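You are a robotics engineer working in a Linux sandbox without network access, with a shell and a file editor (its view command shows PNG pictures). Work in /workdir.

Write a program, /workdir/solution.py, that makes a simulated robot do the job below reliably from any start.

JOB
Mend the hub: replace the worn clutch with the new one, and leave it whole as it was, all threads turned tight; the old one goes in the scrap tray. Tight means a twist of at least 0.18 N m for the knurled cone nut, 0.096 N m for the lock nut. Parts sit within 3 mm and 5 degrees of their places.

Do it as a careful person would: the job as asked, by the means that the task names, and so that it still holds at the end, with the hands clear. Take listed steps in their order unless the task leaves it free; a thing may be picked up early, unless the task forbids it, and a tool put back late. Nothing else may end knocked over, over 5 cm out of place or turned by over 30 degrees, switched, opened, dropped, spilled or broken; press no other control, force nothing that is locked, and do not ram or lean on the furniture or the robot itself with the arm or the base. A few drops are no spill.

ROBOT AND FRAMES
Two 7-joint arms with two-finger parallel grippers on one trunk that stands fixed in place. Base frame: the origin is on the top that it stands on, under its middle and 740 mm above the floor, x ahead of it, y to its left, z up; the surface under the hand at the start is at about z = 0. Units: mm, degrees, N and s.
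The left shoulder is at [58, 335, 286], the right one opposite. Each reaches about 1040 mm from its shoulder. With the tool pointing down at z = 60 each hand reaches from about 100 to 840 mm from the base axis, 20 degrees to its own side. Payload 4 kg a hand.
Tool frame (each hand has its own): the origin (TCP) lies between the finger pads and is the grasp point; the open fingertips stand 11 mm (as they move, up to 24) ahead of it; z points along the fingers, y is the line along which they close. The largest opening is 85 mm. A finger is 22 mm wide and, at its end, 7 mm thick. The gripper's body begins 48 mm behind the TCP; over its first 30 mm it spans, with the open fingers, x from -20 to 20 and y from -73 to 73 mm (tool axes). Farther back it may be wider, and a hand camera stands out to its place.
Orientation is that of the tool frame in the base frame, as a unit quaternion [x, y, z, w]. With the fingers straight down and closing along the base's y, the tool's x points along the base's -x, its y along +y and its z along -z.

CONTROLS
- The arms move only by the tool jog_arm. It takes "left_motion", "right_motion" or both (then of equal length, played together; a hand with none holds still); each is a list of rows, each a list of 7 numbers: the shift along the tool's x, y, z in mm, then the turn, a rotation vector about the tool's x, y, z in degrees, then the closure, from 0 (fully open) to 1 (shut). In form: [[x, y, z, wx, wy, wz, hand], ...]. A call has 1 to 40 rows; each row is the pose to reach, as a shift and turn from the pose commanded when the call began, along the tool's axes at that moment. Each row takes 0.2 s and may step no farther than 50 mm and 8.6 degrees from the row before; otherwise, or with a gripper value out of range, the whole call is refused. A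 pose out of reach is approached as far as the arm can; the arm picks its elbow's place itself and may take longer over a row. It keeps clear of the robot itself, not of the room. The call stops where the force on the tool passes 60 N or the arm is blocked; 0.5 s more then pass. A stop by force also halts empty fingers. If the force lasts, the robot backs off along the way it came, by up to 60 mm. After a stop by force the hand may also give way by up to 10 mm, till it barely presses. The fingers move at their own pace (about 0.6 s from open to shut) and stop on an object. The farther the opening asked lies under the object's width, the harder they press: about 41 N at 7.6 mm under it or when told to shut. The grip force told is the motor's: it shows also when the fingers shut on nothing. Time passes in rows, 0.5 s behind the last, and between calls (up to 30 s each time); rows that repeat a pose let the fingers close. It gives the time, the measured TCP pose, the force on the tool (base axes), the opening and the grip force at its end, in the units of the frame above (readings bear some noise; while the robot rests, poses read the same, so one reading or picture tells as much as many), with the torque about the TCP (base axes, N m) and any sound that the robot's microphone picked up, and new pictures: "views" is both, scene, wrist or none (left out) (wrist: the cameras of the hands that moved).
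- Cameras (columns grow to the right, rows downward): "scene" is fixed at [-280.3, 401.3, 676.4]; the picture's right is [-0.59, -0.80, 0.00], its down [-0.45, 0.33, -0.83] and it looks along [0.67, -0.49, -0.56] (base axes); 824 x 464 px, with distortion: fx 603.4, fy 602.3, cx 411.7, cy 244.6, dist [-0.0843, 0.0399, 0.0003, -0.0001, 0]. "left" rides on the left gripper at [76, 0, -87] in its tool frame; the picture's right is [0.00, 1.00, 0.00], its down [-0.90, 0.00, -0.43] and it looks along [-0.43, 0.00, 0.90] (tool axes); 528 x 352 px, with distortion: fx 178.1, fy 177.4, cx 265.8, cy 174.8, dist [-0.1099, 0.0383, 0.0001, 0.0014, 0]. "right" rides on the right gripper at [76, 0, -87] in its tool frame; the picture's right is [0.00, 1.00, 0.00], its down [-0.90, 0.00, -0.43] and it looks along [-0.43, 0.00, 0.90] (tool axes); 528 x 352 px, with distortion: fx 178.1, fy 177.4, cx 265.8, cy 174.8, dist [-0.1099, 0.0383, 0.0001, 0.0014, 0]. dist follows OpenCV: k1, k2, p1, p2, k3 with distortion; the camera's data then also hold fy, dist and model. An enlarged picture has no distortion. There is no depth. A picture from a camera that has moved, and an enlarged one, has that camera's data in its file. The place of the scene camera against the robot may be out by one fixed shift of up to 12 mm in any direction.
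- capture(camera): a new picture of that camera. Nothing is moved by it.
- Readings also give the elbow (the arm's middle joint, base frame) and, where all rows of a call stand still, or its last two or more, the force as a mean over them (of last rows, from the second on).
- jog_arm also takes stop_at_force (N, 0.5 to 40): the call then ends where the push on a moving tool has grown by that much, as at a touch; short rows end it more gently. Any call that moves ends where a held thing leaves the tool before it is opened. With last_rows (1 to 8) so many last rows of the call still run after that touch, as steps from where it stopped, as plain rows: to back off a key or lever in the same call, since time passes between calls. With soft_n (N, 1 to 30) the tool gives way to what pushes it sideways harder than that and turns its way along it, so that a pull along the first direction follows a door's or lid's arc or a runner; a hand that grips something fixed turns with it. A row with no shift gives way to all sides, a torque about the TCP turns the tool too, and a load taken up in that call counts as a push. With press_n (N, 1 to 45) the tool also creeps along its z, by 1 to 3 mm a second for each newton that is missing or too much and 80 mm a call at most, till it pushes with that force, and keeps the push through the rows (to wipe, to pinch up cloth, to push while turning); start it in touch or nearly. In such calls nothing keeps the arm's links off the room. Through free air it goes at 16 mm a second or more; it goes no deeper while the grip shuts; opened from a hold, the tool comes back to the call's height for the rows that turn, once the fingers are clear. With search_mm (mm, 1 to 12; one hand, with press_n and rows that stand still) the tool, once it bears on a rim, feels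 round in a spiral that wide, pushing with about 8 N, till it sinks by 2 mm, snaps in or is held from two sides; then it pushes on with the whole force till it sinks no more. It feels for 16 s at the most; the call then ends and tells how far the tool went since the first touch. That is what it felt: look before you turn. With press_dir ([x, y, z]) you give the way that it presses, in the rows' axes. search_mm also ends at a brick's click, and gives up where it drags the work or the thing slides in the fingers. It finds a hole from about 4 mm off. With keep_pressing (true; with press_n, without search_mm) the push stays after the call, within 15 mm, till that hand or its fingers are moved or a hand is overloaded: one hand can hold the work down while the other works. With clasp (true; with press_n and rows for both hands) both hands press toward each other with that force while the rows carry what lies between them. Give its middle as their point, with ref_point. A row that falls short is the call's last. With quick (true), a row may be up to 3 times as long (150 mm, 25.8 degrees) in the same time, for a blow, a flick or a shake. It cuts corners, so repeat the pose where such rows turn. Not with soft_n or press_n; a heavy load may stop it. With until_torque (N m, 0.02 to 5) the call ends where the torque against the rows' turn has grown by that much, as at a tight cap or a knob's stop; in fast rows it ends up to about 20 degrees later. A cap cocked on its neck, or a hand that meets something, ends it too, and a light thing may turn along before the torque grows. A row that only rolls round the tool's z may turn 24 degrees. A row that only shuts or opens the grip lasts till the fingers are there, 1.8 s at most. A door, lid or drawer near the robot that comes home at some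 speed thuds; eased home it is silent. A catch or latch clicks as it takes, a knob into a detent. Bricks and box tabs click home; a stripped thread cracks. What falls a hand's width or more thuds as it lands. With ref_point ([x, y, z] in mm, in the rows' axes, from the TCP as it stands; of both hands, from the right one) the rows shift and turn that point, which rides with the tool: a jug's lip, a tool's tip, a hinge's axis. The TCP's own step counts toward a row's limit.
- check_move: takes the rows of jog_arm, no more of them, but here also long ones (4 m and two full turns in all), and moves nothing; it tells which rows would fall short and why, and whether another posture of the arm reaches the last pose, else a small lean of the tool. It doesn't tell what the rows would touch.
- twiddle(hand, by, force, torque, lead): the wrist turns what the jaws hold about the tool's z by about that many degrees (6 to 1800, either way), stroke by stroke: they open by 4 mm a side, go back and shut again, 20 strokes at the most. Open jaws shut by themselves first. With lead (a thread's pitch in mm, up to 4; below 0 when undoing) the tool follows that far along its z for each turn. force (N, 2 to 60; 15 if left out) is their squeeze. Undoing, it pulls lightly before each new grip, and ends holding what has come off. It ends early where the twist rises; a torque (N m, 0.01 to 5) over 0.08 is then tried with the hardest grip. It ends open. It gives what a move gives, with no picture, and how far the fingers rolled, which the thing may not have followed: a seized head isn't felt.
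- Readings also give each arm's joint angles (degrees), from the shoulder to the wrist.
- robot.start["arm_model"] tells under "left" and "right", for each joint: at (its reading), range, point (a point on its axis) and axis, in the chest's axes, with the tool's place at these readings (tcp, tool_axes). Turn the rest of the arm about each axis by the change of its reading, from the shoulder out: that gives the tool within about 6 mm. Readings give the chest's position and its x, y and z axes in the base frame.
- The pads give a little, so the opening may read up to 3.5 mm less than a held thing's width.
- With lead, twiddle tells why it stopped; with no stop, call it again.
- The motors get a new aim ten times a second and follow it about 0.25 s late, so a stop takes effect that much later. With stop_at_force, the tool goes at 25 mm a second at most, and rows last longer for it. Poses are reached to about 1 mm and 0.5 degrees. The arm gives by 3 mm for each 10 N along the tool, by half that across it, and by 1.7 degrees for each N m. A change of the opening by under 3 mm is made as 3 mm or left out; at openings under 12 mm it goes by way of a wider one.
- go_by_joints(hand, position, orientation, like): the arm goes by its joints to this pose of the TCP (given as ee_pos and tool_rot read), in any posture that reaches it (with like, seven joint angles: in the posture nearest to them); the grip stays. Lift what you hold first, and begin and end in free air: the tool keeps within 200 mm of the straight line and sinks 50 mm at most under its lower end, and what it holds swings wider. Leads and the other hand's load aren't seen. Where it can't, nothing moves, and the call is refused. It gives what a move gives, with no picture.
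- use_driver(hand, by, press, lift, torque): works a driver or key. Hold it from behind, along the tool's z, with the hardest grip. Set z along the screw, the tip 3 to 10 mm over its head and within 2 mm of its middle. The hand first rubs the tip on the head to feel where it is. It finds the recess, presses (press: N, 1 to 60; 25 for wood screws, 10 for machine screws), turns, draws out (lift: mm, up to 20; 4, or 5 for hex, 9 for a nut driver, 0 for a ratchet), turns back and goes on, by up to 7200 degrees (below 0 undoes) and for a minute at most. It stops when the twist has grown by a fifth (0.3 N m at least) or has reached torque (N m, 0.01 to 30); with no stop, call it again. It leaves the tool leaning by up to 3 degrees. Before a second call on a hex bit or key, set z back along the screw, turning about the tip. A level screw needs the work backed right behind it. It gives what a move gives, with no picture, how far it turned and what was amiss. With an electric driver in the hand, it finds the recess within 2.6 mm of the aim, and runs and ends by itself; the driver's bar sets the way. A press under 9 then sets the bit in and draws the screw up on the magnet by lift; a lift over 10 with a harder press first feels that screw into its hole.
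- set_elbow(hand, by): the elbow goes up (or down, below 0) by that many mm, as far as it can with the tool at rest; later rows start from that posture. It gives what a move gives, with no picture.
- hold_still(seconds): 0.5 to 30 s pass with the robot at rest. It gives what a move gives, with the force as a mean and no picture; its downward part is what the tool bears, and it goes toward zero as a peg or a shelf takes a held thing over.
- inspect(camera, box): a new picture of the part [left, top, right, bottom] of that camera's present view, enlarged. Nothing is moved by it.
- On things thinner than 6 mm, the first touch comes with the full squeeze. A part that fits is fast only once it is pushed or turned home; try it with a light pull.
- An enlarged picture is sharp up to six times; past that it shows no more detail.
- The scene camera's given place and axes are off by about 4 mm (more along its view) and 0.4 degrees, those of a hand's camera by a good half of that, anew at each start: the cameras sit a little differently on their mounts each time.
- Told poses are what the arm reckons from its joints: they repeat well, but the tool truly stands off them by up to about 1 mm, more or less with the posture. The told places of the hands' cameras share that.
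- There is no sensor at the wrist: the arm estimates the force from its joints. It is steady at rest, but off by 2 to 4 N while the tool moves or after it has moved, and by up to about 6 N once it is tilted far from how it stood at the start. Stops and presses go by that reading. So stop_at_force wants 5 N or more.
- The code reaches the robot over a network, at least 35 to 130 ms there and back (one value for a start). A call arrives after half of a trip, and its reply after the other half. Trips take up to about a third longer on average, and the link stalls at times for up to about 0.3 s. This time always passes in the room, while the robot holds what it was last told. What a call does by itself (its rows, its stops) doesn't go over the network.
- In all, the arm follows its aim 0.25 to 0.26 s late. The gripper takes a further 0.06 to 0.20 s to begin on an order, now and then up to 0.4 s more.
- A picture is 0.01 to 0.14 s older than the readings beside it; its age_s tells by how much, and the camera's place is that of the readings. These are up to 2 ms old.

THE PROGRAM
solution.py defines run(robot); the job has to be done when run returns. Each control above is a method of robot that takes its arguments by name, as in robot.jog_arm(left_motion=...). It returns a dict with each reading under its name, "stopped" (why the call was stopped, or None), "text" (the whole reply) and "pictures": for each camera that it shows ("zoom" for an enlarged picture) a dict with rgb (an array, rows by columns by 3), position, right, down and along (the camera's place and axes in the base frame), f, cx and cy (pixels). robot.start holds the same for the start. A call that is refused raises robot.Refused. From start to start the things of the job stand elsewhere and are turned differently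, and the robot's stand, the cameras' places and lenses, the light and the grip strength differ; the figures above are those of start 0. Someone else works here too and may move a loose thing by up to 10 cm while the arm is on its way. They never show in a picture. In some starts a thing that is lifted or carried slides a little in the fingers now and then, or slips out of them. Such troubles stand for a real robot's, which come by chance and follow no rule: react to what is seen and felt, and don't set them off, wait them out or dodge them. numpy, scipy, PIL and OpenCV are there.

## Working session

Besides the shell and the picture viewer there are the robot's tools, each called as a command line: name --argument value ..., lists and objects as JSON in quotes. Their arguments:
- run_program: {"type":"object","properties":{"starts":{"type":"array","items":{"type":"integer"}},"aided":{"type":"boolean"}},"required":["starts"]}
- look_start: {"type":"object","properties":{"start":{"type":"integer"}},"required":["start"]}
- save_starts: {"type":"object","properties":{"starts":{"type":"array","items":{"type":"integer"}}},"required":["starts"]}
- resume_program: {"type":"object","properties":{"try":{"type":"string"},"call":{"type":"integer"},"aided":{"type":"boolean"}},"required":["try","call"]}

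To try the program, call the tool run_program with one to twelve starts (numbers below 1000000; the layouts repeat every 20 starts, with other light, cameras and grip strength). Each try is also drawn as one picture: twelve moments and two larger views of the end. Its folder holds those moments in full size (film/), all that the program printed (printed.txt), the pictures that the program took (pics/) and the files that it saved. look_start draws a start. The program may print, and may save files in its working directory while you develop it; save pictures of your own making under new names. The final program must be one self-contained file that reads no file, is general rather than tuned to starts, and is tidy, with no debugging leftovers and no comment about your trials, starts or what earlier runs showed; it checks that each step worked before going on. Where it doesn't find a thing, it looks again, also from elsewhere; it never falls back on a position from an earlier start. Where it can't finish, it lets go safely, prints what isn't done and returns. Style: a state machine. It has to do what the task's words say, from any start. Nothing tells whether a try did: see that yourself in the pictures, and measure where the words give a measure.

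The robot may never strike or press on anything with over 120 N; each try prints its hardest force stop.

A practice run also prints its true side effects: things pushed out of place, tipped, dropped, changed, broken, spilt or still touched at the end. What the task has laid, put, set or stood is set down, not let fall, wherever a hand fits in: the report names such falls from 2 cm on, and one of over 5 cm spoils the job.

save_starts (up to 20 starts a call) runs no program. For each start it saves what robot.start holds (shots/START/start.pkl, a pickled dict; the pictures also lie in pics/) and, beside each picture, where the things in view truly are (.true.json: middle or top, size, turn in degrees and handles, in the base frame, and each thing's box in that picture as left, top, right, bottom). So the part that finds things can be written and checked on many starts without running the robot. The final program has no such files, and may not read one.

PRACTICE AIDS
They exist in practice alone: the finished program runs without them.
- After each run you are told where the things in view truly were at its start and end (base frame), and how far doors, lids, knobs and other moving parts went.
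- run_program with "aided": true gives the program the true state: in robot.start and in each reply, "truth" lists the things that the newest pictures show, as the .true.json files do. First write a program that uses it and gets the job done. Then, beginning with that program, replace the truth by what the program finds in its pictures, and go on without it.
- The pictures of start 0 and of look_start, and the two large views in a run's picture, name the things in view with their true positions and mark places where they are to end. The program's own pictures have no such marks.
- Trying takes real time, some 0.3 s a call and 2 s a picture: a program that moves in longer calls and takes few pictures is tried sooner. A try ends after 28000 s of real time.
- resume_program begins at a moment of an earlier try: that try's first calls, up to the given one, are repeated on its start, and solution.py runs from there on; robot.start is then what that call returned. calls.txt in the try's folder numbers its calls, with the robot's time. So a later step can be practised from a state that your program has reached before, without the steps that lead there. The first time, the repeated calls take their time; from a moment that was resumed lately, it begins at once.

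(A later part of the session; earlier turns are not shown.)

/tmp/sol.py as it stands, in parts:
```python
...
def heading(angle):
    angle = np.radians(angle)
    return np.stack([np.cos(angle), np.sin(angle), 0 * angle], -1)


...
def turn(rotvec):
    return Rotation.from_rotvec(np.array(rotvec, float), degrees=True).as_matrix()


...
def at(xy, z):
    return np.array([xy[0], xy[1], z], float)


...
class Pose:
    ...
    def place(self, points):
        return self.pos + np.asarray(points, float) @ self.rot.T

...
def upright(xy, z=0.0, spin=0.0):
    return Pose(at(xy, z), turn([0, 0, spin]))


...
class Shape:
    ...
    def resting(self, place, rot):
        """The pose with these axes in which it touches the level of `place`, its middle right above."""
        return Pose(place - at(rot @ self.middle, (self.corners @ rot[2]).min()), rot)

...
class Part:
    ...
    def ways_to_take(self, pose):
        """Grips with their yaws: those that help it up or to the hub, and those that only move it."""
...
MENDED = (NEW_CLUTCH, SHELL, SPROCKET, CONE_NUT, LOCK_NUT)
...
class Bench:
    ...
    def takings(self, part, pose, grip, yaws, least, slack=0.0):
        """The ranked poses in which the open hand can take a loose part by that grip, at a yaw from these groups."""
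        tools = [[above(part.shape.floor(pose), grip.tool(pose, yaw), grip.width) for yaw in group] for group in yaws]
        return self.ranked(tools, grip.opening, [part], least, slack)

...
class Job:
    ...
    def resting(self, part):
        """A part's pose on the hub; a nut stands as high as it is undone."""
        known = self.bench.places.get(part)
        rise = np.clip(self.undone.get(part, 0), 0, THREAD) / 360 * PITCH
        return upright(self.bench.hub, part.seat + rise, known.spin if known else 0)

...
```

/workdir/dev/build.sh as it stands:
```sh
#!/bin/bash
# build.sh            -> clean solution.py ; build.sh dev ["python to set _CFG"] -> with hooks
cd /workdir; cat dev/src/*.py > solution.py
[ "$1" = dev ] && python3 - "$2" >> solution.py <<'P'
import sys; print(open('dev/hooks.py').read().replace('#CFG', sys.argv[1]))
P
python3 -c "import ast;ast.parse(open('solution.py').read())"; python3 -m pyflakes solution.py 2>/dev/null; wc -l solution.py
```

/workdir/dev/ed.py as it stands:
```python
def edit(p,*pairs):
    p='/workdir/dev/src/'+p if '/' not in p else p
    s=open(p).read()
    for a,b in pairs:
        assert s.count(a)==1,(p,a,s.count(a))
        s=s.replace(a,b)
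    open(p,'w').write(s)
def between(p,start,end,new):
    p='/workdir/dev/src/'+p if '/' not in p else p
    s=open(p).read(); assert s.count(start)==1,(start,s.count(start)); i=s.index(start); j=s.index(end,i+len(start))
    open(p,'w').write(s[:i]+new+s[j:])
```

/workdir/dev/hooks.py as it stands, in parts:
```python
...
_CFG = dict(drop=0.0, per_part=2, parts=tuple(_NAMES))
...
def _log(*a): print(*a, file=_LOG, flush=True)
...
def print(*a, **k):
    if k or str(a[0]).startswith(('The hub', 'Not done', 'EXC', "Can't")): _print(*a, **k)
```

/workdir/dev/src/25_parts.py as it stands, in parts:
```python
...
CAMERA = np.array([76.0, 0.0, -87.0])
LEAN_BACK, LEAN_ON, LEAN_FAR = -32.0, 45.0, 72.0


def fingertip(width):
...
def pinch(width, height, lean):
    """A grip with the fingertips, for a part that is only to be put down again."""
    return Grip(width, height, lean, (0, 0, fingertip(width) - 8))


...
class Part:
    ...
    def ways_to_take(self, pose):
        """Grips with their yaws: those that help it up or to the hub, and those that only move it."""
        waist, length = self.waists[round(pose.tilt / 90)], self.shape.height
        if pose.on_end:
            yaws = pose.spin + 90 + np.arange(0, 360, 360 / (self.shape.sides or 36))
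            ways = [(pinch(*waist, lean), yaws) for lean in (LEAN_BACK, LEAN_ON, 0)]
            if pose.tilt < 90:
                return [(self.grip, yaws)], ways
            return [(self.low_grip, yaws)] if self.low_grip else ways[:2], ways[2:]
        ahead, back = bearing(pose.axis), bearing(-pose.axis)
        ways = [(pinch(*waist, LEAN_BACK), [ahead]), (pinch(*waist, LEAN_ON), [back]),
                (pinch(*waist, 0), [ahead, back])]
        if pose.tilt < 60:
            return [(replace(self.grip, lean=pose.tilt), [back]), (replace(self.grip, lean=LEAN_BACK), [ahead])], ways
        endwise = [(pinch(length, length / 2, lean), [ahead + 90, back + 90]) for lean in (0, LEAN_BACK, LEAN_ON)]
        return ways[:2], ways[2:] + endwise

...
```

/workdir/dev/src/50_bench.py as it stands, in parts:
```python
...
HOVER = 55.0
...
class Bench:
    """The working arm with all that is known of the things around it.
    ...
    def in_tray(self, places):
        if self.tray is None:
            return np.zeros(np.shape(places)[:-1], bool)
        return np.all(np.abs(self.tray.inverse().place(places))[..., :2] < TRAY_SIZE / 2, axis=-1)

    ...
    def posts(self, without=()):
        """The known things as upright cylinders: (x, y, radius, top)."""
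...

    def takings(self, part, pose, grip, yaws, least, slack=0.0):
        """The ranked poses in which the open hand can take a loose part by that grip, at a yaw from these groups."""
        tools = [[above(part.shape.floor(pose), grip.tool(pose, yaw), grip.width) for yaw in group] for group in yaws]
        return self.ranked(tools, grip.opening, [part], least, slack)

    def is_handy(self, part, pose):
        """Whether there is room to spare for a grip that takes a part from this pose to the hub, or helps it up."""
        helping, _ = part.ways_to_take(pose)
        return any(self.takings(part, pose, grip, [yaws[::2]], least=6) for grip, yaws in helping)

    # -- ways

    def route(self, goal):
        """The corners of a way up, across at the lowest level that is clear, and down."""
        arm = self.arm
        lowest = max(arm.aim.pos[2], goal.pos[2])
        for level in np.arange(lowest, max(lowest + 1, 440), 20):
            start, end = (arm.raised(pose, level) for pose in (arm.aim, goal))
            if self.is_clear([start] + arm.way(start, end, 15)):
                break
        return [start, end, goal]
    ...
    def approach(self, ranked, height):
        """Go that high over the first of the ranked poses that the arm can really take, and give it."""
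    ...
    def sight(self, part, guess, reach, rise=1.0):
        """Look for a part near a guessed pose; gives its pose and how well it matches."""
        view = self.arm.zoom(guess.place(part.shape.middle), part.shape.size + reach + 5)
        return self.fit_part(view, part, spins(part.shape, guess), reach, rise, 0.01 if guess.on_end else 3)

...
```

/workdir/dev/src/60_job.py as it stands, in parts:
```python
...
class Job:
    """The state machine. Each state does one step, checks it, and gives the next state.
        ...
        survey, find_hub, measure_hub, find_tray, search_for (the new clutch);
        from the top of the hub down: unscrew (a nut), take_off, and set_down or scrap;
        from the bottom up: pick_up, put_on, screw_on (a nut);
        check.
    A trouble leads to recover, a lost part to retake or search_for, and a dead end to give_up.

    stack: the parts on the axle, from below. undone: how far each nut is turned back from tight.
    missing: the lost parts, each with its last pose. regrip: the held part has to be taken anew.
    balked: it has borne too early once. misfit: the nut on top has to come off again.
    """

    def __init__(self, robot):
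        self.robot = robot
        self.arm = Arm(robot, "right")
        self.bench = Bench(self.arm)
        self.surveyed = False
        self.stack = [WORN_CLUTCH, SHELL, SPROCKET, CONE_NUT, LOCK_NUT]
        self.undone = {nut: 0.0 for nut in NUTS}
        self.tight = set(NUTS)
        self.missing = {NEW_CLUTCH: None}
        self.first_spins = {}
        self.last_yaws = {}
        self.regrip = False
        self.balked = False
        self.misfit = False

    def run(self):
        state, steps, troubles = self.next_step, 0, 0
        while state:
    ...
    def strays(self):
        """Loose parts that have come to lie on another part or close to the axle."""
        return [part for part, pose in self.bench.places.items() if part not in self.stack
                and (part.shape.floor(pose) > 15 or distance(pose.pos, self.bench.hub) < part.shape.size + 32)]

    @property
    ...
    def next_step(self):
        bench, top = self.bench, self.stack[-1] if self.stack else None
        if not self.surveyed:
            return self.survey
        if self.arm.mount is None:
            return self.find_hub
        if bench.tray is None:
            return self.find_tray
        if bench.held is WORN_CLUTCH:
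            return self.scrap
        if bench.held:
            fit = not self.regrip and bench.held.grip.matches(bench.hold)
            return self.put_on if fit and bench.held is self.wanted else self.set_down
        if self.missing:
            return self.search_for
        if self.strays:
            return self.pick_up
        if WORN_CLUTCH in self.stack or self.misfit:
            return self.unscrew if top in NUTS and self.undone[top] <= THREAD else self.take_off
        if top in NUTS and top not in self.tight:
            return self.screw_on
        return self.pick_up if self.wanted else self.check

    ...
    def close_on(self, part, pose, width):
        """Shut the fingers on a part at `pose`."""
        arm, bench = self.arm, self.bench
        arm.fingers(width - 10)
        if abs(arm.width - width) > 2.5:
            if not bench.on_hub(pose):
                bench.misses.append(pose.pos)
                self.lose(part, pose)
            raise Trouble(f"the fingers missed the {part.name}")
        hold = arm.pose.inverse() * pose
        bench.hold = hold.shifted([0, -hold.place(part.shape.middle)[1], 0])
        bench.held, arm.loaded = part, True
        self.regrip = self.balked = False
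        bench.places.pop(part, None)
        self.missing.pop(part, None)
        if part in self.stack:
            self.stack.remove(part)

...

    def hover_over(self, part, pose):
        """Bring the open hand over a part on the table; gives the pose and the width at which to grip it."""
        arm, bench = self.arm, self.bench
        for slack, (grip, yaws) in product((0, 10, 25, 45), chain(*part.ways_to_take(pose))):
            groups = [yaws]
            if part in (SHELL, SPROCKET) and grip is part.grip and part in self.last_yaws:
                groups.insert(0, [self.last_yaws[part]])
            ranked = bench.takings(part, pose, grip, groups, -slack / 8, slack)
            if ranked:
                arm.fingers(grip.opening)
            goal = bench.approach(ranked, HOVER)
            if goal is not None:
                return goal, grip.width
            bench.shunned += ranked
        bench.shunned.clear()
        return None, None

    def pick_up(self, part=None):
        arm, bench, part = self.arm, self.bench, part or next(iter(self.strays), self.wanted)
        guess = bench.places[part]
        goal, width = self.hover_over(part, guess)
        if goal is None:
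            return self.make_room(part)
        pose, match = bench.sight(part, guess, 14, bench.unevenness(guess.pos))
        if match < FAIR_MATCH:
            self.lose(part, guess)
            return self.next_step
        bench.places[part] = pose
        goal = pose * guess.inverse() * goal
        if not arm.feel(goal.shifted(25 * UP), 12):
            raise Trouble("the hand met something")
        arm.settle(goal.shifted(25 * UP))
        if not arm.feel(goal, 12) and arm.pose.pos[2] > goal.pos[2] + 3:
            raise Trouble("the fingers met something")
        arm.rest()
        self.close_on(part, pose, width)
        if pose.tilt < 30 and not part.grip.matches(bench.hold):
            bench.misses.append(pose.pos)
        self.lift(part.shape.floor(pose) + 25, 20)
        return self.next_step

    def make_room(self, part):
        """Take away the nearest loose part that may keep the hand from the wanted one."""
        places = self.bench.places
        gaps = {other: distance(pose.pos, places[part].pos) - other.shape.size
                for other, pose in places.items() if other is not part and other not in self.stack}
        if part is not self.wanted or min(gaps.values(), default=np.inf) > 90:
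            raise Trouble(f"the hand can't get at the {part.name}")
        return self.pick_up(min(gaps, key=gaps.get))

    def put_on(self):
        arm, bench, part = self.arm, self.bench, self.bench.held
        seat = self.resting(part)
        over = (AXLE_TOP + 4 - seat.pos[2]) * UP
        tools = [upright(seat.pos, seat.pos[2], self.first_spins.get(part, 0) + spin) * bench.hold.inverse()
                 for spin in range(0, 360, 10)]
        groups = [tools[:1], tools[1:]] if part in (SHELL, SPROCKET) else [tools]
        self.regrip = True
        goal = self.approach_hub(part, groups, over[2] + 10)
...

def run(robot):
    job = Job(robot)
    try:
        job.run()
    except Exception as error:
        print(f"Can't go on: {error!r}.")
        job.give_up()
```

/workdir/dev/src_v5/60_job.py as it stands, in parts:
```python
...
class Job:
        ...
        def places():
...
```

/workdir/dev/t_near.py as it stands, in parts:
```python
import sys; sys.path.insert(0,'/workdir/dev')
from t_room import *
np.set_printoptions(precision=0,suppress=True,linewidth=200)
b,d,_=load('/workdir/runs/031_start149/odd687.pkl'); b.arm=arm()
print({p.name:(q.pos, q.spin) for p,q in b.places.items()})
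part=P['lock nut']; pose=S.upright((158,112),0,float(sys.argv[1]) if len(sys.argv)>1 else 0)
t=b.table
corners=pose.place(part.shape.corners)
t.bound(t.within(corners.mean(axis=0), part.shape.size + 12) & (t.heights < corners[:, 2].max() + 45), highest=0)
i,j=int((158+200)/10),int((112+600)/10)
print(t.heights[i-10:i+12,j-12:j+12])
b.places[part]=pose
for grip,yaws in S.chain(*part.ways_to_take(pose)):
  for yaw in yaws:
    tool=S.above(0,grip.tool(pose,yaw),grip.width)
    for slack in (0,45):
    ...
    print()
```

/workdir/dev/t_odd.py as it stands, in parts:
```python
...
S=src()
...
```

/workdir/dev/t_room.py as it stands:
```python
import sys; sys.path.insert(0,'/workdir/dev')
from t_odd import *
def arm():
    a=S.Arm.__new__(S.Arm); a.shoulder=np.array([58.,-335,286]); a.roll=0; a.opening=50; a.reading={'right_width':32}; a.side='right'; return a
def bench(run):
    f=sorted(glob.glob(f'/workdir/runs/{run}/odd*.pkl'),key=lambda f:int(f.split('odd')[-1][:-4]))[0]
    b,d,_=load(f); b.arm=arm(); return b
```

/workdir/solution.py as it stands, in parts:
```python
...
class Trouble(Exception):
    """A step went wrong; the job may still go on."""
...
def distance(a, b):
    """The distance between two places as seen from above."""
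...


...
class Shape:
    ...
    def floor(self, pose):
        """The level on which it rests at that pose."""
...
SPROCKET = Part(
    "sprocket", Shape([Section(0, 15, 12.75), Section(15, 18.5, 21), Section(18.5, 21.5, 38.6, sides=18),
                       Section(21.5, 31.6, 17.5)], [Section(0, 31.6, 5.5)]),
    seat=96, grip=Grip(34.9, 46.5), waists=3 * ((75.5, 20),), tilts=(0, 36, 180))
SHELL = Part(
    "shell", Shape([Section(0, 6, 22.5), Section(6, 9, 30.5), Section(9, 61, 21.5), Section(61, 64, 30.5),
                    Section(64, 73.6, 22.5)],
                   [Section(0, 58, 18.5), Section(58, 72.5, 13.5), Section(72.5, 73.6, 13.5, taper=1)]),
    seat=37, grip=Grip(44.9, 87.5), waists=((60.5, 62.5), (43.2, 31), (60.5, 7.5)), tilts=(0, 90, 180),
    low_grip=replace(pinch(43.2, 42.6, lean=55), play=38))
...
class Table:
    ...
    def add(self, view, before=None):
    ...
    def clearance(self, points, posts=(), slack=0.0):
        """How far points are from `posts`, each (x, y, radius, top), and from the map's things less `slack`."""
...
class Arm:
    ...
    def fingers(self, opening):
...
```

```bash
cd /workdir && cp -r dev/src dev/src_v7 && cat > dev/t_near2.py <<'EOF'
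import sys; sys.path.insert(0,'/workdir/dev')
from t_room import *
import copy
np.set_printoptions(precision=0,suppress=True,linewidth=200)
rng=np.random.default_rng(1)
runs=sys.argv[1:]
tot={}
for run in runs:
    b=bench(run); hub=b.hub; t=b.table
    b.arm.roll=0
    for part,n in ((S.LOCK_NUT,4),(S.SPROCKET,2),(S.SHELL,1),(S.NEW_CLUTCH,0)):
        for trial in range(14):
            tilt=rng.choice([x for x in part.tilts if x in (0,90,180)])
            r=rng.uniform(part.shape.size+32,part.shape.size+95); place=hub+r*S.heading(rng.uniform(0,360))
            i,j=int(round((place[0]+200)/10)),int(round((place[1]+600)/10))
            k=int(part.shape.size//10)
            if t.heights[i-k:i+k+1,j-k:j+k+1].max()>25: continue
            if t.heights[i,j]>0: place=S.at(place,8)
            pose=part.shape.resting(place,S.turn(rng.uniform(0,360)*S.UP)@S.turn([0,tilt,0]))
            res=[]
            for m in (n,0):
                b.places={p:S.upright(hub,p.seat) for p in S.MENDED[:m]}
                got=None
                for slack,(grip,yaws) in S.product((0,10,25,45),S.chain(*part.ways_to_take(pose))):
                    if b.takings(part,pose,grip,[yaws[::2] if len(yaws)>20 else yaws],-slack/8,slack): got=slack; break
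                res.append(got)
            key=(part.name,int(tilt)); tot.setdefault(key,[]).append(res)
for key,v in sorted(tot.items()):
    print(key,len(v),'stack:',{s:sum(x[0]==s for x in v) for s in (0,10,25,45,None)},'bare:',{s:sum(x[1]==s for x in v) for s in (0,10,25,45,None)})
EOF
ls runs | grep -E "^0(26|28|31)" | tr '\n' ' '; time python3 dev/t_near2.py 031_start149 031_start124 031_start125 031_start135 031_start138 031_start130 031_start127 031_start133 031_start131 031_start132 031_start122
```

```text
026_start100 026_start101 026_start102 026_start108 026_start113 026_start114 026_start115 026_start116 026_start118 026_start119 028_start103 028_start104 028_start105 028_start106 028_start107 028_start109 028_start110 028_start111 028_start112 028_start117 028_start128 028_start139 031_start122 031_start124 031_start125 031_start127 031_start129 031_start130 031_start131 031_start132 031_start133 031_start135 031_start138 031_start149 ('lock nut', 0) 45 stack: {0: 15, 10: 9, 25: 7, 45: 11, None: 3} bare: {0: 30, 10: 11, 25: 3, 45: 1, None: 0}
('lock nut', 90) 46 stack: {0: 14, 10: 10, 25: 4, 45: 5, None: 13} bare: {0: 28, 10: 12, 25: 3, 45: 3, None: 0}
('new clutch', 0) 32 stack: {0: 19, 10: 10, 25: 1, 45: 2, None: 0} bare: {0: 19, 10: 10, 25: 1, 45: 2, None: 0}
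('new clutch', 90) 35 stack: {0: 23, 10: 10, 25: 1, 45: 1, None: 0} bare: {0: 23, 10: 10, 25: 1, 45: 1, None: 0}
('new clutch', 180) 31 stack: {0: 31, 10: 0, 25: 0, 45: 0, None: 0} bare: {0: 31, 10: 0, 25: 0, 45: 0, None: 0}
('shell', 0) 19 stack: {0: 19, 10: 0, 25: 0, 45: 0, None: 0} bare: {0: 19, 10: 0, 25: 0, 45: 0, None: 0}
('shell', 90) 16 stack: {0: 15, 10: 1, 25: 0, 45: 0, None: 0} bare: {0: 15, 10: 1, 25: 0, 45: 0, None: 0}
('shell', 180) 18 stack: {0: 17, 10: 0, 25: 0, 45: 1, None: 0} bare: {0: 17, 10: 0, 25: 0, 45: 1, None: 0}
('sprocket', 0) 30 stack: {0: 25, 10: 4, 25: 1, 45: 0, None: 0} bare: {0: 25, 10: 4, 25: 1, 45: 0, None: 0}
('sprocket', 180) 42 stack: {0: 31, 10: 6, 25: 5, 45: 0, None: 0} bare: {0: 35, 10: 6, 25: 1, 45: 0, None: 0}
real	0m14.704s
user	0m14.394s
sys	0m0.517s
```

```bash
cd /workdir && cat > /tmp/e1.py <<'EOF'
import sys; sys.path.insert(0,'/workdir/dev')
from ed import *
edit('25_parts.py',
('''LEAN_BACK, LEAN_ON, LEAN_FAR = -32.0, 45.0, 72.0
''','''LEAN_BACK, LEAN_ON, LEAN_FAR = -32.0, 45.0, 72.0
LEANS = (LEAN_BACK, LEAN_ON, 0.0, LEAN_BACK / 2, LEAN_ON / 2)
'''),
('''            ways = [(pinch(*waist, lean), yaws) for lean in (LEAN_BACK, LEAN_ON, 0)]
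''','''            ways = [(pinch(*waist, lean), yaws) for lean in LEANS]
'''),
('''        ways = [(pinch(*waist, LEAN_BACK), [ahead]), (pinch(*waist, LEAN_ON), [back]),
                (pinch(*waist, 0), [ahead, back])]
''','''        ways = [(pinch(*waist, LEAN_BACK), [ahead]), (pinch(*waist, LEAN_ON), [back])]
        ways += [(pinch(*waist, lean), [ahead, back]) for lean in sorted(LEANS, key=abs)]
'''),
('''for lean in (0, LEAN_BACK, LEAN_ON)]
        return ways[:2]''','''for lean in sorted(LEANS, key=abs)]
        return ways[:2]'''))
EOF
cat dev/ed.py; python3 /tmp/e1.py; dev/build.sh dev >/dev/null; time python3 dev/t_near2.py 031_start149 031_start124 031_start125 031_start135 031_start138 031_start130 031_start127 031_start133 031_start131 031_start132 031_start122;  python3 dev/t_near.py 24 | tail -12
```

```text
def edit(p,*pairs):
    p='/workdir/dev/src/'+p if '/' not in p else p
    s=open(p).read()
    for a,b in pairs:
        assert s.count(a)==1,(p,a,s.count(a))
        s=s.replace(a,b)
    open(p,'w').write(s)
def between(p,start,end,new):
    p='/workdir/dev/src/'+p if '/' not in p else p
    s=open(p).read(); assert s.count(start)==1,(start,s.count(start)); i=s.index(start); j=s.index(end,i+len(start))
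    open(p,'w').write(s[:i]+new+s[j:])
('lock nut', 0) 45 stack: {0: 22, 10: 9, 25: 8, 45: 6, None: 0} bare: {0: 31, 10: 12, 25: 2, 45: 0, None: 0}
('lock nut', 90) 46 stack: {0: 21, 10: 9, 25: 6, 45: 5, None: 5} bare: {0: 31, 10: 9, 25: 4, 45: 2, None: 0}
('new clutch', 0) 32 stack: {0: 22, 10: 7, 25: 2, 45: 1, None: 0} bare: {0: 22, 10: 7, 25: 2, 45: 1, None: 0}
('new clutch', 90) 35 stack: {0: 26, 10: 8, 25: 1, 45: 0, None: 0} bare: {0: 26, 10: 8, 25: 1, 45: 0, None: 0}
('new clutch', 180) 31 stack: {0: 31, 10: 0, 25: 0, 45: 0, None: 0} bare: {0: 31, 10: 0, 25: 0, 45: 0, None: 0}
('shell', 0) 19 stack: {0: 19, 10: 0, 25: 0, 45: 0, None: 0} bare: {0: 19, 10: 0, 25: 0, 45: 0, None: 0}
('shell', 90) 16 stack: {0: 15, 10: 1, 25: 0, 45: 0, None: 0} bare: {0: 15, 10: 1, 25: 0, 45: 0, None: 0}
('shell', 180) 18 stack: {0: 18, 10: 0, 25: 0, 45: 0, None: 0} bare: {0: 18, 10: 0, 25: 0, 45: 0, None: 0}
('sprocket', 0) 30 stack: {0: 27, 10: 2, 25: 1, 45: 0, None: 0} bare: {0: 30, 10: 0, 25: 0, 45: 0, None: 0}
('sprocket', 180) 42 stack: {0: 34, 10: 6, 25: 2, 45: 0, None: 0} bare: {0: 39, 10: 3, 25: 0, 45: 0, None: 0}
lean -16.0 yaw 114 reach True slack 0 min -12 at (0, 8) r0 -12 | lean -16.0 yaw 114 reach True slack 45 min -12 at (0, 8) r0 -12 | 
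lean -16.0 yaw 174 reach True slack 0 min -18 at (1, 21) r0 -15 | lean -16.0 yaw 174 reach True slack 45 min 1 at (0, 10) r0 1 | 
lean -16.0 yaw 234 reach False slack 0 min -27 at (0, 18) r0 -27 | lean -16.0 yaw 234 reach False slack 45 min -20 at (0, 4) r0 -20 | 
lean -16.0 yaw 294 reach True slack 0 min -38 at (0, 10) r0 -38 | lean -16.0 yaw 294 reach True slack 45 min -38 at (0, 10) r0 -38 | 
lean -16.0 yaw 354 reach True slack 0 min -41 at (0, 10) r0 -41 | lean -16.0 yaw 354 reach True slack 45 min -41 at (0, 10) r0 -41 | 
lean -16.0 yaw 54 reach True slack 0 min -33 at (0, 10) r0 -33 | lean -16.0 yaw 54 reach True slack 45 min -33 at (0, 10) r0 -33 | 
lean 22.5 yaw 114 reach True slack 0 min -39 at (0, 10) r0 -39 | lean 22.5 yaw 114 reach True slack 45 min -39 at (0, 10) r0 -39 | 
lean 22.5 yaw 174 reach True slack 0 min -46 at (0, 10) r0 -46 | lean 22.5 yaw 174 reach True slack 45 min -46 at (0, 10) r0 -46 | 
lean 22.5 yaw 234 reach False slack 0 min -30 at (0, 10) r0 -30 | lean 22.5 yaw 234 reach False slack 45 min -30 at (0, 10) r0 -30 | 
lean 22.5 yaw 294 reach True slack 0 min -8 at (0, 16) r0 -8 | lean 22.5 yaw 294 reach True slack 45 min -8 at (0, 16) r0 -8 | 
lean 22.5 yaw 354 reach True slack 0 min -43 at (1, 21) r0 -35 | lean 22.5 yaw 354 reach True slack 45 min -17 at (0, 16) r0 -17 | 
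lean 22.5 yaw 54 reach True slack 0 min -44 at (0, 14) r0 -44 | lean 22.5 yaw 54 reach True slack 45 min -15 at (0, 8) r0 -15 | 
real	0m16.668s
user	0m16.503s
sys	0m0.425s
```

```bash
cd /workdir && cat > /tmp/e2.py <<'EOF'
import sys; sys.path.insert(0,'/workdir/dev')
from ed import *
edit('50_bench.py',
('''    def takings(self, part, pose, grip, yaws, least, slack=0.0):
''','''    def takings(self, part, pose, grip, yaws, least, slack=0.0, without=()):
'''),
('''        return self.ranked(tools, grip.opening, [part], least, slack)
''','''        return self.ranked(tools, grip.opening, [part, *without], least, slack)
'''),
('''    # -- ways

''','''    def hindrances(self, part, slack):
        """The parts near a loose one, nearest first, if the hand could get at it without them."""
        pose = self.places[part]
        gaps = {other: distance(where.pos, pose.pos) - other.shape.size
                for other, where in self.places.items() if other is not part and not self.in_tray(where.pos)}
        near = sorted((other for other in gaps if gaps[other] < 90), key=gaps.get)
        ways = chain(*part.ways_to_take(pose)) if near and slack else ()
        return near * any(self.takings(part, pose, grip, [yaws], -slack / 8, slack, near) for grip, yaws in ways)

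    # -- ways

'''))
edit('60_job.py',
('''    balked: it has borne too early once. misfit: the nut on top has to come off again.
''','''    balked: it has borne too early once. misfit: the part on top has to come off again.
    hemmed_in: the loose parts that the hand couldn't get at for the parts on the hub.
'''),
('''        self.misfit = False

    def run(self):''','''        self.misfit = False
        self.hemmed_in = set()

    def run(self):'''),
('''        """Loose parts that have come to lie on another part or close to the axle."""
        return [part for part, pose in self.bench.places.items() if part not in self.stack
                and (part.shape.floor(pose) > 15 or distance(pose.pos, self.bench.hub) < part.shape.size + 32)]
''','''        """Loose parts that have come to lie on another part or too close to the hub."""
        return [part for part, pose in self.bench.places.items() if part not in self.stack and (
            part in self.hemmed_in or part.shape.floor(pose) > 15
            or distance(pose.pos, self.bench.hub) < part.shape.size + 32)]
'''),
('''            return self.put_on if fit and bench.held is self.wanted else self.set_down
''','''            return self.put_on if fit and bench.held is self.wanted and not self.strays else self.set_down
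'''),
('''        if self.strays:
            return self.pick_up
''','''        if self.strays and not self.misfit:
            return self.pick_up
'''),
('''        self.missing.pop(part, None)
        if part in self.stack:''','''        self.missing.pop(part, None)
        self.hemmed_in.discard(part)
        if part in self.stack:'''))
between('60_job.py','    def hover_over(self, part, pose):','        pose, match = bench.sight(part, guess, 14','''    def hover_over(self, part, slack):
        """Bring the open hand over a part on the table; gives the pose and the width at which to grip it."""
        arm, bench, pose = self.arm, self.bench, self.bench.places[part]
        for grip, yaws in chain(*part.ways_to_take(pose)):
            groups = [yaws]
            if part in (SHELL, SPROCKET) and grip is part.grip and part in self.last_yaws:
                groups.insert(0, [self.last_yaws[part]])
            ranked = bench.takings(part, pose, grip, groups, -slack / 8, slack)
            if ranked:
                arm.fingers(grip.opening)
            goal = bench.approach(ranked, HOVER)
            if goal is not None:
                return goal, grip.width
            bench.shunned += ranked
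        return None

    def pick_up(self):
        """Take a stray or the wanted part; where others keep the hand from it, take one of them away first."""
        bench, part = self.bench, next(iter(self.strays), self.wanted)
        for slack in (0, 10, 25, 45):
            if way := self.hover_over(part, slack):
                return self.grasp(part, *way)
            for other in bench.hindrances(part, slack):
                if other in self.stack:
                    self.hemmed_in.add(part)
                    self.misfit = True
                    return self.next_step
                if way := self.hover_over(other, slack):
                    return self.grasp(other, *way)
        bench.shunned.clear()
        raise Trouble(f"the hand can't get at the {part.name}")

    def grasp(self, part, goal, width):
        """See where the part under the hand lies now, go down round it, and lift it."""
        arm, bench, guess = self.arm, self.bench, self.bench.places[part]
''')
between('60_job.py','    def make_room(self, part):','    def put_on(self):','')
EOF
python3 /tmp/e2.py && python3 - <<'EOF'
import sys; sys.path.insert(0,'/workdir/dev')
from ed import *
edit('/workdir/dev/hooks.py',('''def run(robot):
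    _rd.seed''','''_hi = Bench.hindrances
def _hindrances(s, part, slack):
    r = _hi(s, part, slack); _log('   HINDER', part.name, slack, [p.name for p in r]); return r
Bench.hindrances = _hindrances
if _CFG.get('near'):
    _NP = next(p for p in MENDED if p.name == _CFG['near']); _G['phase'] = 0
    _ns, _fs = Job.next_step, Bench.free_spots
    def _next_step(s):
        b = s.bench
        if _G['phase'] == 0 and not s.stack and not b.held and not s.missing and s.scrapped: _G['phase'] = 1; s.hemmed_in.add(_NP)
        if _G['phase'] == 2 and not b.held: _G['phase'] = 3
        return _ns(s)
    def _free_spots(s, part):
        if part is not _NP or _G['phase'] not in (1, 2): return _fs(s, part)
        _G['phase'] = 2; _log('  INJECT drop near 0')
        spots = [s.hub + r * heading(a) for r in (52, 58, 64) for a in range(0, 360, 15)]
        return [p for p in spots if s.table.clearance(p[None], s.posts(), 0)[0] > 8] + _fs(s, part)
    _next_step.__name__ = 'next_step'; Job.next_step, Bench.free_spots = _next_step, _free_spots
    if _CFG.get('few'): LEANS = (0.0, 0.0, 0.0)
def run(robot):
    _rd.seed'''))
EOF
dev/build.sh dev "_CFG.update(near='lock nut', few=1)"; python3 -m pyflakes solution.py 2>/dev/null | head; grep -n "pick_up(" solution.py; python3 --version
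```

```text
1974 solution.py
1658:    def pick_up(self):
1935:            if b.places[_FP].tilt > 30: return s.pick_up(_FP)
Python 3.13.15
```

```bash
cd /workdir && sed -i 's/if b.places\[_FP\].tilt > 30: return s.pick_up(_FP)/if b.places[_FP].tilt > 30: s.hemmed_in.add(_FP); return s.pick_up/' dev/hooks.py && dev/build.sh dev "_CFG.update(near='lock nut', few=1)"
```

```text
1974 solution.py
```

run_program --starts '[149,124]' --aided true

```text
start 149: the program ran to its end; ended at 1485 s after 788 calls; force stops 0; side effects: none; picture: runs/032_start149/film.png
truly, at the start (base frame, mm): clutch middle [223.0, -26.0, 12.0], turned 132.0 degrees; hub shell middle [210.0, 100.0, 74.0], turned -90.0 degrees; sprocket driver middle [210.0, 100.0, 112.0], turned -90.0 degrees; knurled cone nut middle [210.0, 100.0, 134.0], turned -90.0 degrees; lock nut middle [210.0, 100.0, 145.0], turned -90.0 degrees; scrap tray top [258.0, -286.0, 4.0], turned -81.0 degrees; hub leaflet middle [464.0, 97.0, 133.0], turned -108.0 degrees
truly, at the end (base frame, mm): clutch middle [210.0, 101.0, 79.0], turned -18.0 degrees; hub shell middle [210.0, 100.0, 74.0], turned -88.0 degrees; sprocket driver middle [210.0, 100.0, 112.0], turned -170.0 degrees; knurled cone nut middle [210.0, 100.0, 134.0], turned -17.0 degrees; lock nut middle [210.0, 100.0, 145.0], turned 20.0 degrees; worn clutch middle [260.0, -282.0, 16.0], turned 29.0 degrees; scrap tray top [258.0, -286.0, 4.0], turned -81.0 degrees; scrap tray middle [258.0, -286.0, 14.0], turned -81.0 degrees; pump valve middle [300.0, -575.0, 36.0], turned -90.0 degrees; shampoo button middle [236.0, -560.0, 18.0], turned -90.0 degrees; pump valve middle [300.0, -630.0, 36.0], turned -90.0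 degrees; pump holder middle [300.0, -630.0, 22.0], turned 0.0 degrees; body wash button middle [236.0, -640.0, 18.0], turned -90.0 degrees; locking bar middle [186.0, -640.0, 9.0], turned -90.0 degrees
The hub is mended and the worn clutch is in the scrap tray.

start 124: the program ran to its end; ended at 1421 s after 786 calls; force stops 0; side effects: none; picture: runs/032_start124/film.png
truly, at the start (base frame, mm): clutch middle [3.0, 120.0, 12.0], turned 82.0 degrees; hub shell middle [110.0, 100.0, 74.0], turned -90.0 degrees; sprocket driver middle [110.0, 100.0, 112.0], turned -90.0 degrees; knurled cone nut middle [110.0, 100.0, 134.0], turned -90.0 degrees; lock nut middle [110.0, 100.0, 145.0], turned -90.0 degrees; scrap tray top [243.0, -248.0, 4.0], turned -93.0 degrees; hub leaflet middle [407.0, 98.0, 133.0], turned -90.0 degrees
truly, at the end (base frame, mm): hub shell middle [110.0, 100.0, 74.0], turned -90.0 degrees; sprocket driver middle [110.0, 101.0, 112.0], turned -90.0 degrees; knurled cone nut middle [110.0, 100.0, 134.0], turned -30.0 degrees; lock nut middle [110.0, 100.0, 145.0], turned 159.0 degrees; worn clutch middle [247.0, -246.0, 16.0], turned -26.0 degrees; scrap tray top [243.0, -248.0, 4.0], turned -93.0 degrees; scrap tray middle [243.0, -248.0, 14.0], turned -93.0 degrees; pump valve middle [200.0, -575.0, 36.0], turned -90.0 degrees; shampoo button middle [136.0, -560.0, 18.0], turned -90.0 degrees; pump valve middle [200.0, -630.0, 36.0], turned -90.0 degrees; dispenser leaflet middle [419.0, -620.0, 133.0], turned -90.0 degrees; pump holder middle [200.0, -630.0, 22.0], turned 0.0 degrees
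The hub is mended and the worn clutch is in the scrap tray.
```

```bash
cd /workdir; for r in runs/032_start149 runs/032_start124; do echo == $r; grep -E "^STATE|TROUBLE|HINDER|INJECT" $r/log.txt | awk '/INJECT/{f=1} f' | sed -e 's/STATE //' -e 's/ t=[0-9]*//' -e 's/stack=/s/' -e 's/held=None//' | tr '\n' ';' | cut -c1-2200; echo; done
```

```text
== runs/032_start149
  INJECT drop near 0;pick_up #246 s0 ;   HINDER new clutch 0 [];TROUBLE pick_up the fingers met something;recover #260 s0 ;pick_up #262 s0 ;   HINDER new clutch 0 [];   HINDER new clutch 10 ['shell'];set_down #276 s0 held=shell;pick_up #287 s0 ;set_down #301 s0 held=new clutch;pick_up #312 s0 ;put_on #324 s0 held=new clutch;TROUBLE put_on the new clutch stops 88 mm over its seat;recover #340 s0 held=new clutch;set_down #342 s0 held=new clutch;pick_up #355 s0 ;put_on #367 s0 held=new clutch;pick_up #384 s1 ;put_on #397 s1 held=shell;pick_up #410 s2 ;put_on #424 s2 held=sprocket;pick_up #438 s3 ;put_on #452 s3 held=cone nut;screw_on #466 s4 ;pick_up #497 s4 ;   HINDER lock nut 0 [];   HINDER lock nut 10 ['shell', 'sprocket', 'new clutch', 'cone nut'];unscrew #497 s4 ;take_off #516 s4 ;set_down #527 s3 held=cone nut;pick_up #537 s3 ;   HINDER lock nut 0 [];   HINDER lock nut 10 ['shell', 'sprocket', 'new clutch', 'cone nut'];take_off #537 s3 ;set_down #547 s2 held=sprocket;pick_up #558 s2 ;   HINDER lock nut 0 [];   HINDER lock nut 10 ['shell', 'new clutch', 'cone nut'];take_off #558 s2 ;set_down #569 s1 held=shell;pick_up #579 s1 ;set_down #594 s1 held=lock nut;pick_up #605 s1 ;put_on #620 s1 held=shell;pick_up #633 s2 ;put_on #647 s2 held=sprocket;pick_up #661 s3 ;put_on #678 s3 held=cone nut;screw_on #691 s4 ;pick_up #722 s4 ;put_on #736 s4 held=lock nut;screw_on #749 s5 ;check #774 s5 ;

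== runs/032_start124
  INJECT drop near 0;pick_up #354 s0 ;put_on #369 s0 held=new clutch;pick_up #382 s1 ;put_on #396 s1 held=shell;pick_up #409 s2 ;put_on #423 s2 held=sprocket;pick_up #436 s3 ;put_on #450 s3 held=cone nut;screw_on #463 s4 ;pick_up #496 s4 ;   HINDER lock nut 0 [];   HINDER lock nut 10 ['shell', 'sprocket', 'new clutch', 'cone nut'];unscrew #496 s4 ;take_off #515 s4 ;set_down #526 s3 held=cone nut;pick_up #536 s3 ;   HINDER lock nut 0 [];   HINDER lock nut 10 ['shell', 'sprocket', 'new clutch'];take_off #536 s3 ;set_down #547 s2 held=sprocket;pick_up #558 s2 ;   HINDER lock nut 0 [];   HINDER lock nut 10 ['shell', 'new clutch'];take_off #558 s2 ;set_down #569 s1 held=shell;pick_up #579 s1 ;set_down #592 s1 held=lock nut;pick_up #603 s1 ;put_on #616 s1 held=shell;pick_up #629 s2 ;put_on #643 s2 held=sprocket;pick_up #657 s3 ;put_on #671 s3 held=cone nut;screw_on #685 s4 ;pick_up #716 s4 ;put_on #730 s4 held=lock nut;screw_on #743 s5 ;check #771 s5 ;
```

```bash
cd /workdir && L=runs/032_start149/log.txt; awk '/STATE pick_up #246/{f=1} /STATE pick_up #262/{f=0} f' $L | cut -c1-250; echo ......; awk '/STATE pick_up #312/{f=1} /STATE set_down #342/{f=0} f' $L | cut -c1-250
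```

```text
STATE pick_up #246 t=512 stack=0 held=None
   HINDER new clutch 0 []
  #247 jog1 t=513 p=[154.4 116.2  77.5] yaw=170 ln=0.1 F=[ 0 -1 -1] w=50.0 g=0 tz=0.01 q3567=[-41, 37, 49, 60] ez=591 
  #248 jog7 t=516 p=[154.1 115.7 320. ] yaw=170 ln=0.1 F=[0 0 1] w=50.0 g=0 tz=0.13 q3567=[-52, 22, 84, 73] ez=659 
  #249 go_0 t=519 p=[228.4 -31.9 319.7] yaw=130 ln=-0.1 F=[ 1 -1  1] w=50.0 g=0 tz=0.03 q3567=[0, 0, 76, 70] ez=705 
  #251 jog5 t=521 p=[227.9 -30.9 319.9] yaw=130 ln=35.1 F=[ 0 -1  0] w=50.0 g=0 tz=-0.06 q3567=[11, -37, 76, 114] ez=705 
  #252 jog6 t=524 p=[228.  -30.8  83.4] yaw=130 ln=35.0 F=[ 1 -1  0] w=50.0 g=0 tz=-0.08 q3567=[7, -62, 44, 156] ez=637 
   APPROACH n=3 got=0
   #254 SEE new clutch table m=0.63 [223.1 -25.   12.1] tilt=0 az=-0 err=[0.1 1.  0.1] ttilt=0 tyaw=132.0 
   #254 SEE new clutch table m=0.60 [223.1 -25.   12.1] tilt=0 az=-0 err=[0.1 1.  0.1] ttilt=0 tyaw=132.0 
  #255 jog6 t=527 p=[227.7 -30.4  53.7] yaw=130 ln=35.0 F=[0 0 1] w=50.0 g=0 tz=0.07 q3567=[5, -67, 41, 163] ez=615 
  #256 jog1 t=528 p=[227.7 -30.3  54. ] yaw=130 ln=35.0 F=[0 0 1] w=50.0 g=0 tz=0.07 q3567=[5, -67, 41, 163] ez=615 
  #258 jog5 t=530 p=[228.2 -30.2  43.2] yaw=130 ln=35.3 F=[0 0 1] w=50.4 g=0 tz=-0.07 q3567=[3, -70, 40, 167] ez=606 stopped in row 5 : TOUCH 
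TROUBLE pick_up the fingers met something
  TRUTH lock nut [155. 116.   5.] 0; cone nut [ 410. -240.    6.] 0; sprocket [ 530. -259.   16.] 0; shell [160. -40.  37.] 0; new clutch [223. -26.  12.] 0; worn clutch [ 260. -282.   16.] 0
STATE recover #260 t=530 stack=0 held=None
  #262 jog9 t=534 p=[228.  -30.6 209.7] yaw=130 ln=35.2 F=[ 1 -1  0] w=50.0 g=0 tz=-0.13 q3567=[10, -44, 60, 130] ez=692 
......
STATE pick_up #312 t=597 stack=0 held=None
  #314 jog1 t=598 p=[229.6 -80.1  83.8] yaw=-40 ln=-0.1 F=[ 0 -1  0] w=49.6 g=0 tz=-0.07 q3567=[-1, 1, 26, -97] ez=675 
  #315 jog8 t=600 p=[227.6 -72.2  83.3] yaw=-70 ln=35.0 F=[ 2 -1  2] w=49.6 g=0 tz=-0.04 q3567=[22, 8, 60, -146] ez=598 
   APPROACH n=9 got=0
   #317 SEE new clutch table m=0.59 [229.6 -80.1  12. ] tilt=0 az=40 err=[-0.4 -0.1 -0. ] ttilt=0 tyaw=176.0 
   #317 SEE new clutch table m=0.58 [229.6 -80.2  12. ] tilt=0 az=40 err=[-0.4 -0.2  0. ] ttilt=0 tyaw=176.0 
  #318 jog6 t=603 p=[227.2 -73.3  53. ] yaw=-70 ln=35.0 F=[0 0 3] w=49.6 g=0 tz=0.11 q3567=[21, 7, 56, -147] ez=579 
  #319 jog1 t=604 p=[227.3 -73.2  53.4] yaw=-70 ln=34.8 F=[0 0 3] w=49.6 g=0 tz=0.12 q3567=[21, 8, 56, -147] ez=579 
  #321 jog6 t=607 p=[227.2 -73.2  27.9] yaw=-70 ln=35.1 F=[1 0 2] w=49.6 g=0 tz=0.03 q3567=[21, 7, 52, -147] ez=561 
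  #323 jog1 t=609 p=[227.3 -73.   28.3] yaw=-70 ln=34.8 F=[1 0 2] w=31.6 g=34 tz=0.02 q3567=[21, 7, 52, -147] ez=561 
  #324 jog6 t=611 p=[226.9 -73.4  53.6] yaw=-70 ln=34.8 F=[ 0  0 -1] w=31.6 g=34 tz=0.05 q3567=[21, 7, 56, -147] ez=579 
STATE put_on #324 t=611 stack=0 held=new clutch
  #326 jog9 t=614 p=[227.1 -73.3 316.8] yaw=-70 ln=34.9 F=[ 1 -1  0] w=31.6 g=35 tz=0.01 q3567=[24, 14, 97, -140] ez=679 
  #327 jog11 t=617 p=[219.7  10.1 315.9] yaw=20 ln=35.0 F=[ 0 -1  1] w=31.6 g=34 tz=0.10 q3567=[7, 40, 58, -91] ez=707 
  #328 jog11 t=620 p=[212.5  93.5 315.8] yaw=110 ln=34.8 F=[-1 -1 -2] w=31.6 g=34 tz=-0.13 q3567=[80, 29, 47, 17] ez=616 
  #329 set0 t=622 p=[212.3  93.7 316. ] yaw=110 ln=34.8 F=[-1 -1 -2] w=31.6 g=34 tz=-0.22 q3567=[101, -12, 44, 57] ez=688 
  #330 jog5 t=624 p=[212.8  93.9 196.5] yaw=110 ln=34.8 F=[-1 -1  0] w=31.6 g=34 tz=-0.12 q3567=[100, 38, 26, 16] ez=605 
  #331 set0 t=625 p=[213.1  93.6 196.2] yaw=110 ln=34.8 F=[-1 -1  0] w=31.6 g=34 tz=-0.11 q3567=[100, 38, 26, 17] ez=605 
   APPROACH n=14 got=0
   #333 SEE new clutch held m=0.60 [210.7 101.6 180. ] tilt=0 az=-140 err=[ 0.7  1.6 -0. ] ttilt=0 tyaw=3.0 seen-hold=[0.7 0.6 0.4] pitch=-0.2 true-hold=[-0.3 -0.7 -0.3]
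  #334 jog1 t=628 p=[213.   93.4 186.2] yaw=110 ln=34.9 F=[ 0 -1  0] w=31.6 g=34 tz=-0.03 q3567=[93, 59, 33, -2] ez=553 
  #336 jog7 t=630 p=[215.5  94.2 185. ] yaw=110 ln=35.1 F=[-1  0  0] w=31.6 g=34 tz=-0.16 q3567=[92, 61, 34, -4] ez=546 
  #337 jog2 t=642 p=[215.3  94.2 182.5] yaw=109 ln=35.0 F=[-1  0  0] w=31.6 g=34 tz=-0.17 q3567=[93, 62, 33, -5] ez=549 
  #338 jog19 t=643 p=[216.1  94.3 182.8] yaw=109 ln=35.0 F=[0 0 0] w=31.6 g=34 tz=-0.21 q3567=[92, 63, 35, -6] ez=541 
TROUBLE put_on the new clutch stops 88 mm over its seat
  TRUTH lock nut [155. 116.   5.] 0; cone nut [ 410. -240.    6.] 0; sprocket [ 530. -259.   16.] 0; shell [110. 180.  37.] 0; new clutch [214. 101. 167.] 1
STATE recover #340 t=643 stack=0 held=new clutch
  #342 jog3 t=646 p=[216.4  93.7 196.6] yaw=109 ln=35.0 F=[ 1  0 -1] w=31.6 g=34 tz=-0.14 q3567=[89, 61, 37, -5] ez=544 
```

```bash
cd /workdir && dev/build.sh dev "_CFG.update(near='lock nut')"
```

```text
1974 solution.py
```

run_program --starts '[149,135,138,130]' --aided true

```text
start 149: the program ran to its end; ended at 917 s after 466 calls; force stops 0; side effects: none; picture: runs/033_start149/film.png
truly, at the start (base frame, mm): clutch middle [223.0, -26.0, 12.0], turned 132.0 degrees; hub shell middle [210.0, 100.0, 74.0], turned -90.0 degrees; sprocket driver middle [210.0, 100.0, 112.0], turned -90.0 degrees; knurled cone nut middle [210.0, 100.0, 134.0], turned -90.0 degrees; lock nut middle [210.0, 100.0, 145.0], turned -90.0 degrees; scrap tray top [258.0, -286.0, 4.0], turned -81.0 degrees; hub leaflet middle [464.0, 97.0, 133.0], turned -108.0 degrees
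truly, at the end (base frame, mm): clutch middle [210.0, 100.0, 79.0], turned 122.0 degrees; hub shell middle [210.0, 100.0, 74.0], turned -89.0 degrees; sprocket driver middle [210.0, 101.0, 112.0], turned -91.0 degrees; knurled cone nut middle [210.0, 100.0, 134.0], turned 40.0 degrees; lock nut middle [210.0, 100.0, 145.0], turned -40.0 degrees; worn clutch middle [265.0, -281.0, 16.0], turned 27.0 degrees; scrap tray top [258.0, -286.0, 4.0], turned -81.0 degrees; scrap tray middle [258.0, -286.0, 14.0], turned -81.0 degrees; pump valve middle [300.0, -575.0, 36.0], turned -90.0 degrees; shampoo button middle [236.0, -560.0, 18.0], turned -90.0 degrees; pump valve middle [300.0, -630.0, 36.0], turned -90.0 degrees; pump holder middle [300.0, -630.0, 22.0], turned 0.0 degrees; body wash button middle [236.0, -640.0, 18.0], turned -90.0 degrees; locking bar middle [186.0, -640.0, 9.0], turned -90.0 degrees; dispenser leaflet middle [519.0, -620.0, 133.0], turned -90.0 degrees
The hub is mended and the worn clutch is in the scrap tray.

start 135: the program ran to its end; ended at 865 s after 440 calls; force stops 0; side effects: none; picture: runs/033_start135/film.png
truly, at the start (base frame, mm): clutch middle [235.0, -133.0, 12.0], turned 54.0 degrees; hub shell middle [210.0, 0.0, 74.0], turned -90.0 degrees; sprocket driver middle [210.0, 0.0, 112.0], turned -90.0 degrees; knurled cone nut middle [210.0, 0.0, 134.0], turned -90.0 degrees; lock nut middle [210.0, 0.0, 145.0], turned -90.0 degrees; scrap tray top [387.0, -244.0, 4.0], turned -63.0 degrees; hub leaflet middle [415.0, 75.0, 133.0], turned -99.0 degrees; scrap tray middle [387.0, -244.0, 14.0], turned -63.0 degrees; game leaflet middle [776.0, -100.0, 133.0], turned 90.0 degrees
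truly, at the end (base frame, mm): clutch middle [210.0, -1.0, 79.0], turned -141.0 degrees; hub shell middle [210.0, -1.0, 74.0], turned -95.0 degrees; sprocket driver middle [210.0, -1.0, 112.0], turned -93.0 degrees; knurled cone nut middle [210.0, 0.0, 134.0], turned 113.0 degrees; lock nut middle [210.0, 0.0, 145.0], turned 130.0 degrees; worn clutch middle [389.0, -242.0, 16.0], turned 130.0 degrees; scrap tray top [387.0, -244.0, 4.0], turned -63.0 degrees; scrap tray middle [387.0, -244.0, 14.0], turned -63.0 degrees; hub leaflet middle [415.0, 75.0, 133.0], turned -99.0 degrees
The hub is mended and the worn clutch is in the scrap tray.

start 138: the program ran to its end; ended at 923 s after 490 calls; force stops 0; side effects: none; picture: runs/033_start138/film.png
truly, at the start (base frame, mm): clutch middle [119.0, 84.0, 12.0], turned -4.0 degrees; hub shell middle [210.0, 100.0, 74.0], turned -90.0 degrees; sprocket driver middle [210.0, 100.0, 112.0], turned -90.0 degrees; knurled cone nut middle [210.0, 100.0, 134.0], turned -90.0 degrees; lock nut middle [210.0, 100.0, 145.0], turned -90.0 degrees; scrap tray top [320.0, -299.0, 4.0], turned -76.0 degrees; hub leaflet middle [423.0, 297.0, 133.0], turned -89.0 degrees; scrap tray middle [320.0, -299.0, 14.0], turned -76.0 degrees
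truly, at the end (base frame, mm): clutch middle [210.0, 101.0, 79.0], turned -39.0 degrees; hub shell middle [210.0, 100.0, 74.0], turned -91.0 degrees; sprocket driver middle [210.0, 101.0, 112.0], turned -90.0 degrees; knurled cone nut middle [210.0, 100.0, 134.0], turned 116.0 degrees; lock nut middle [210.0, 100.0, 145.0], turned 70.0 degrees; worn clutch middle [325.0, -298.0, 16.0], turned -87.0 degrees; scrap tray top [321.0, -299.0, 4.0], turned -76.0 degrees; scrap tray middle [321.0, -299.0, 14.0], turned -76.0 degrees; pump valve middle [300.0, -575.0, 36.0], turned -90.0 degrees; shampoo button middle [236.0, -560.0, 18.0], turned -90.0 degrees; pump valve middle [300.0, -630.0, 36.0], turned -90.0 degrees; pump holder middle [300.0, -630.0, 22.0], turned 0.0 degrees; body wash button middle [236.0, -640.0, 18.0], turned -90.0 degrees; dispenser leaflet middle [519.0, -620.0, 133.0], turned -90.0 degrees; locking bar middle [186.0, -640.0, 9.0], turned -90.0 degrees
The hub is mended and the worn clutch is in the scrap tray.

start 130: the program ran to its end; ended at 846 s after 484 calls; force stops 1, the hardest at 69 N; side effects: none; picture: runs/033_start130/film.png
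truly, at the start (base frame, mm): clutch middle [292.0, 28.0, 12.0], turned -37.0 degrees; hub shell middle [210.0, 0.0, 74.0], turned -90.0 degrees; sprocket driver middle [210.0, 0.0, 112.0], turned -90.0 degrees; knurled cone nut middle [210.0, 0.0, 134.0], turned -90.0 degrees; lock nut middle [210.0, 0.0, 145.0], turned -90.0 degrees; scrap tray top [334.0, -187.0, 4.0], turned 108.0 degrees; hub leaflet middle [475.0, 141.0, 133.0], turned -89.0 degrees; scrap tray middle [334.0, -187.0, 14.0], turned 108.0 degrees
truly, at the end (base frame, mm): clutch middle [211.0, 0.0, 79.0], turned -17.0 degrees; hub shell middle [210.0, 1.0, 74.0], turned -91.0 degrees; sprocket driver middle [211.0, 0.0, 112.0], turned -90.0 degrees; knurled cone nut middle [210.0, 0.0, 134.0], turned 172.0 degrees; lock nut middle [210.0, 0.0, 145.0], turned 100.0 degrees; worn clutch middle [332.0, -183.0, 16.0], turned -90.0 degrees; scrap tray top [334.0, -187.0, 4.0], turned 108.0 degrees; scrap tray middle [334.0, -187.0, 14.0], turned 108.0 degrees
The hub is mended and the worn clutch is in the scrap tray.
```

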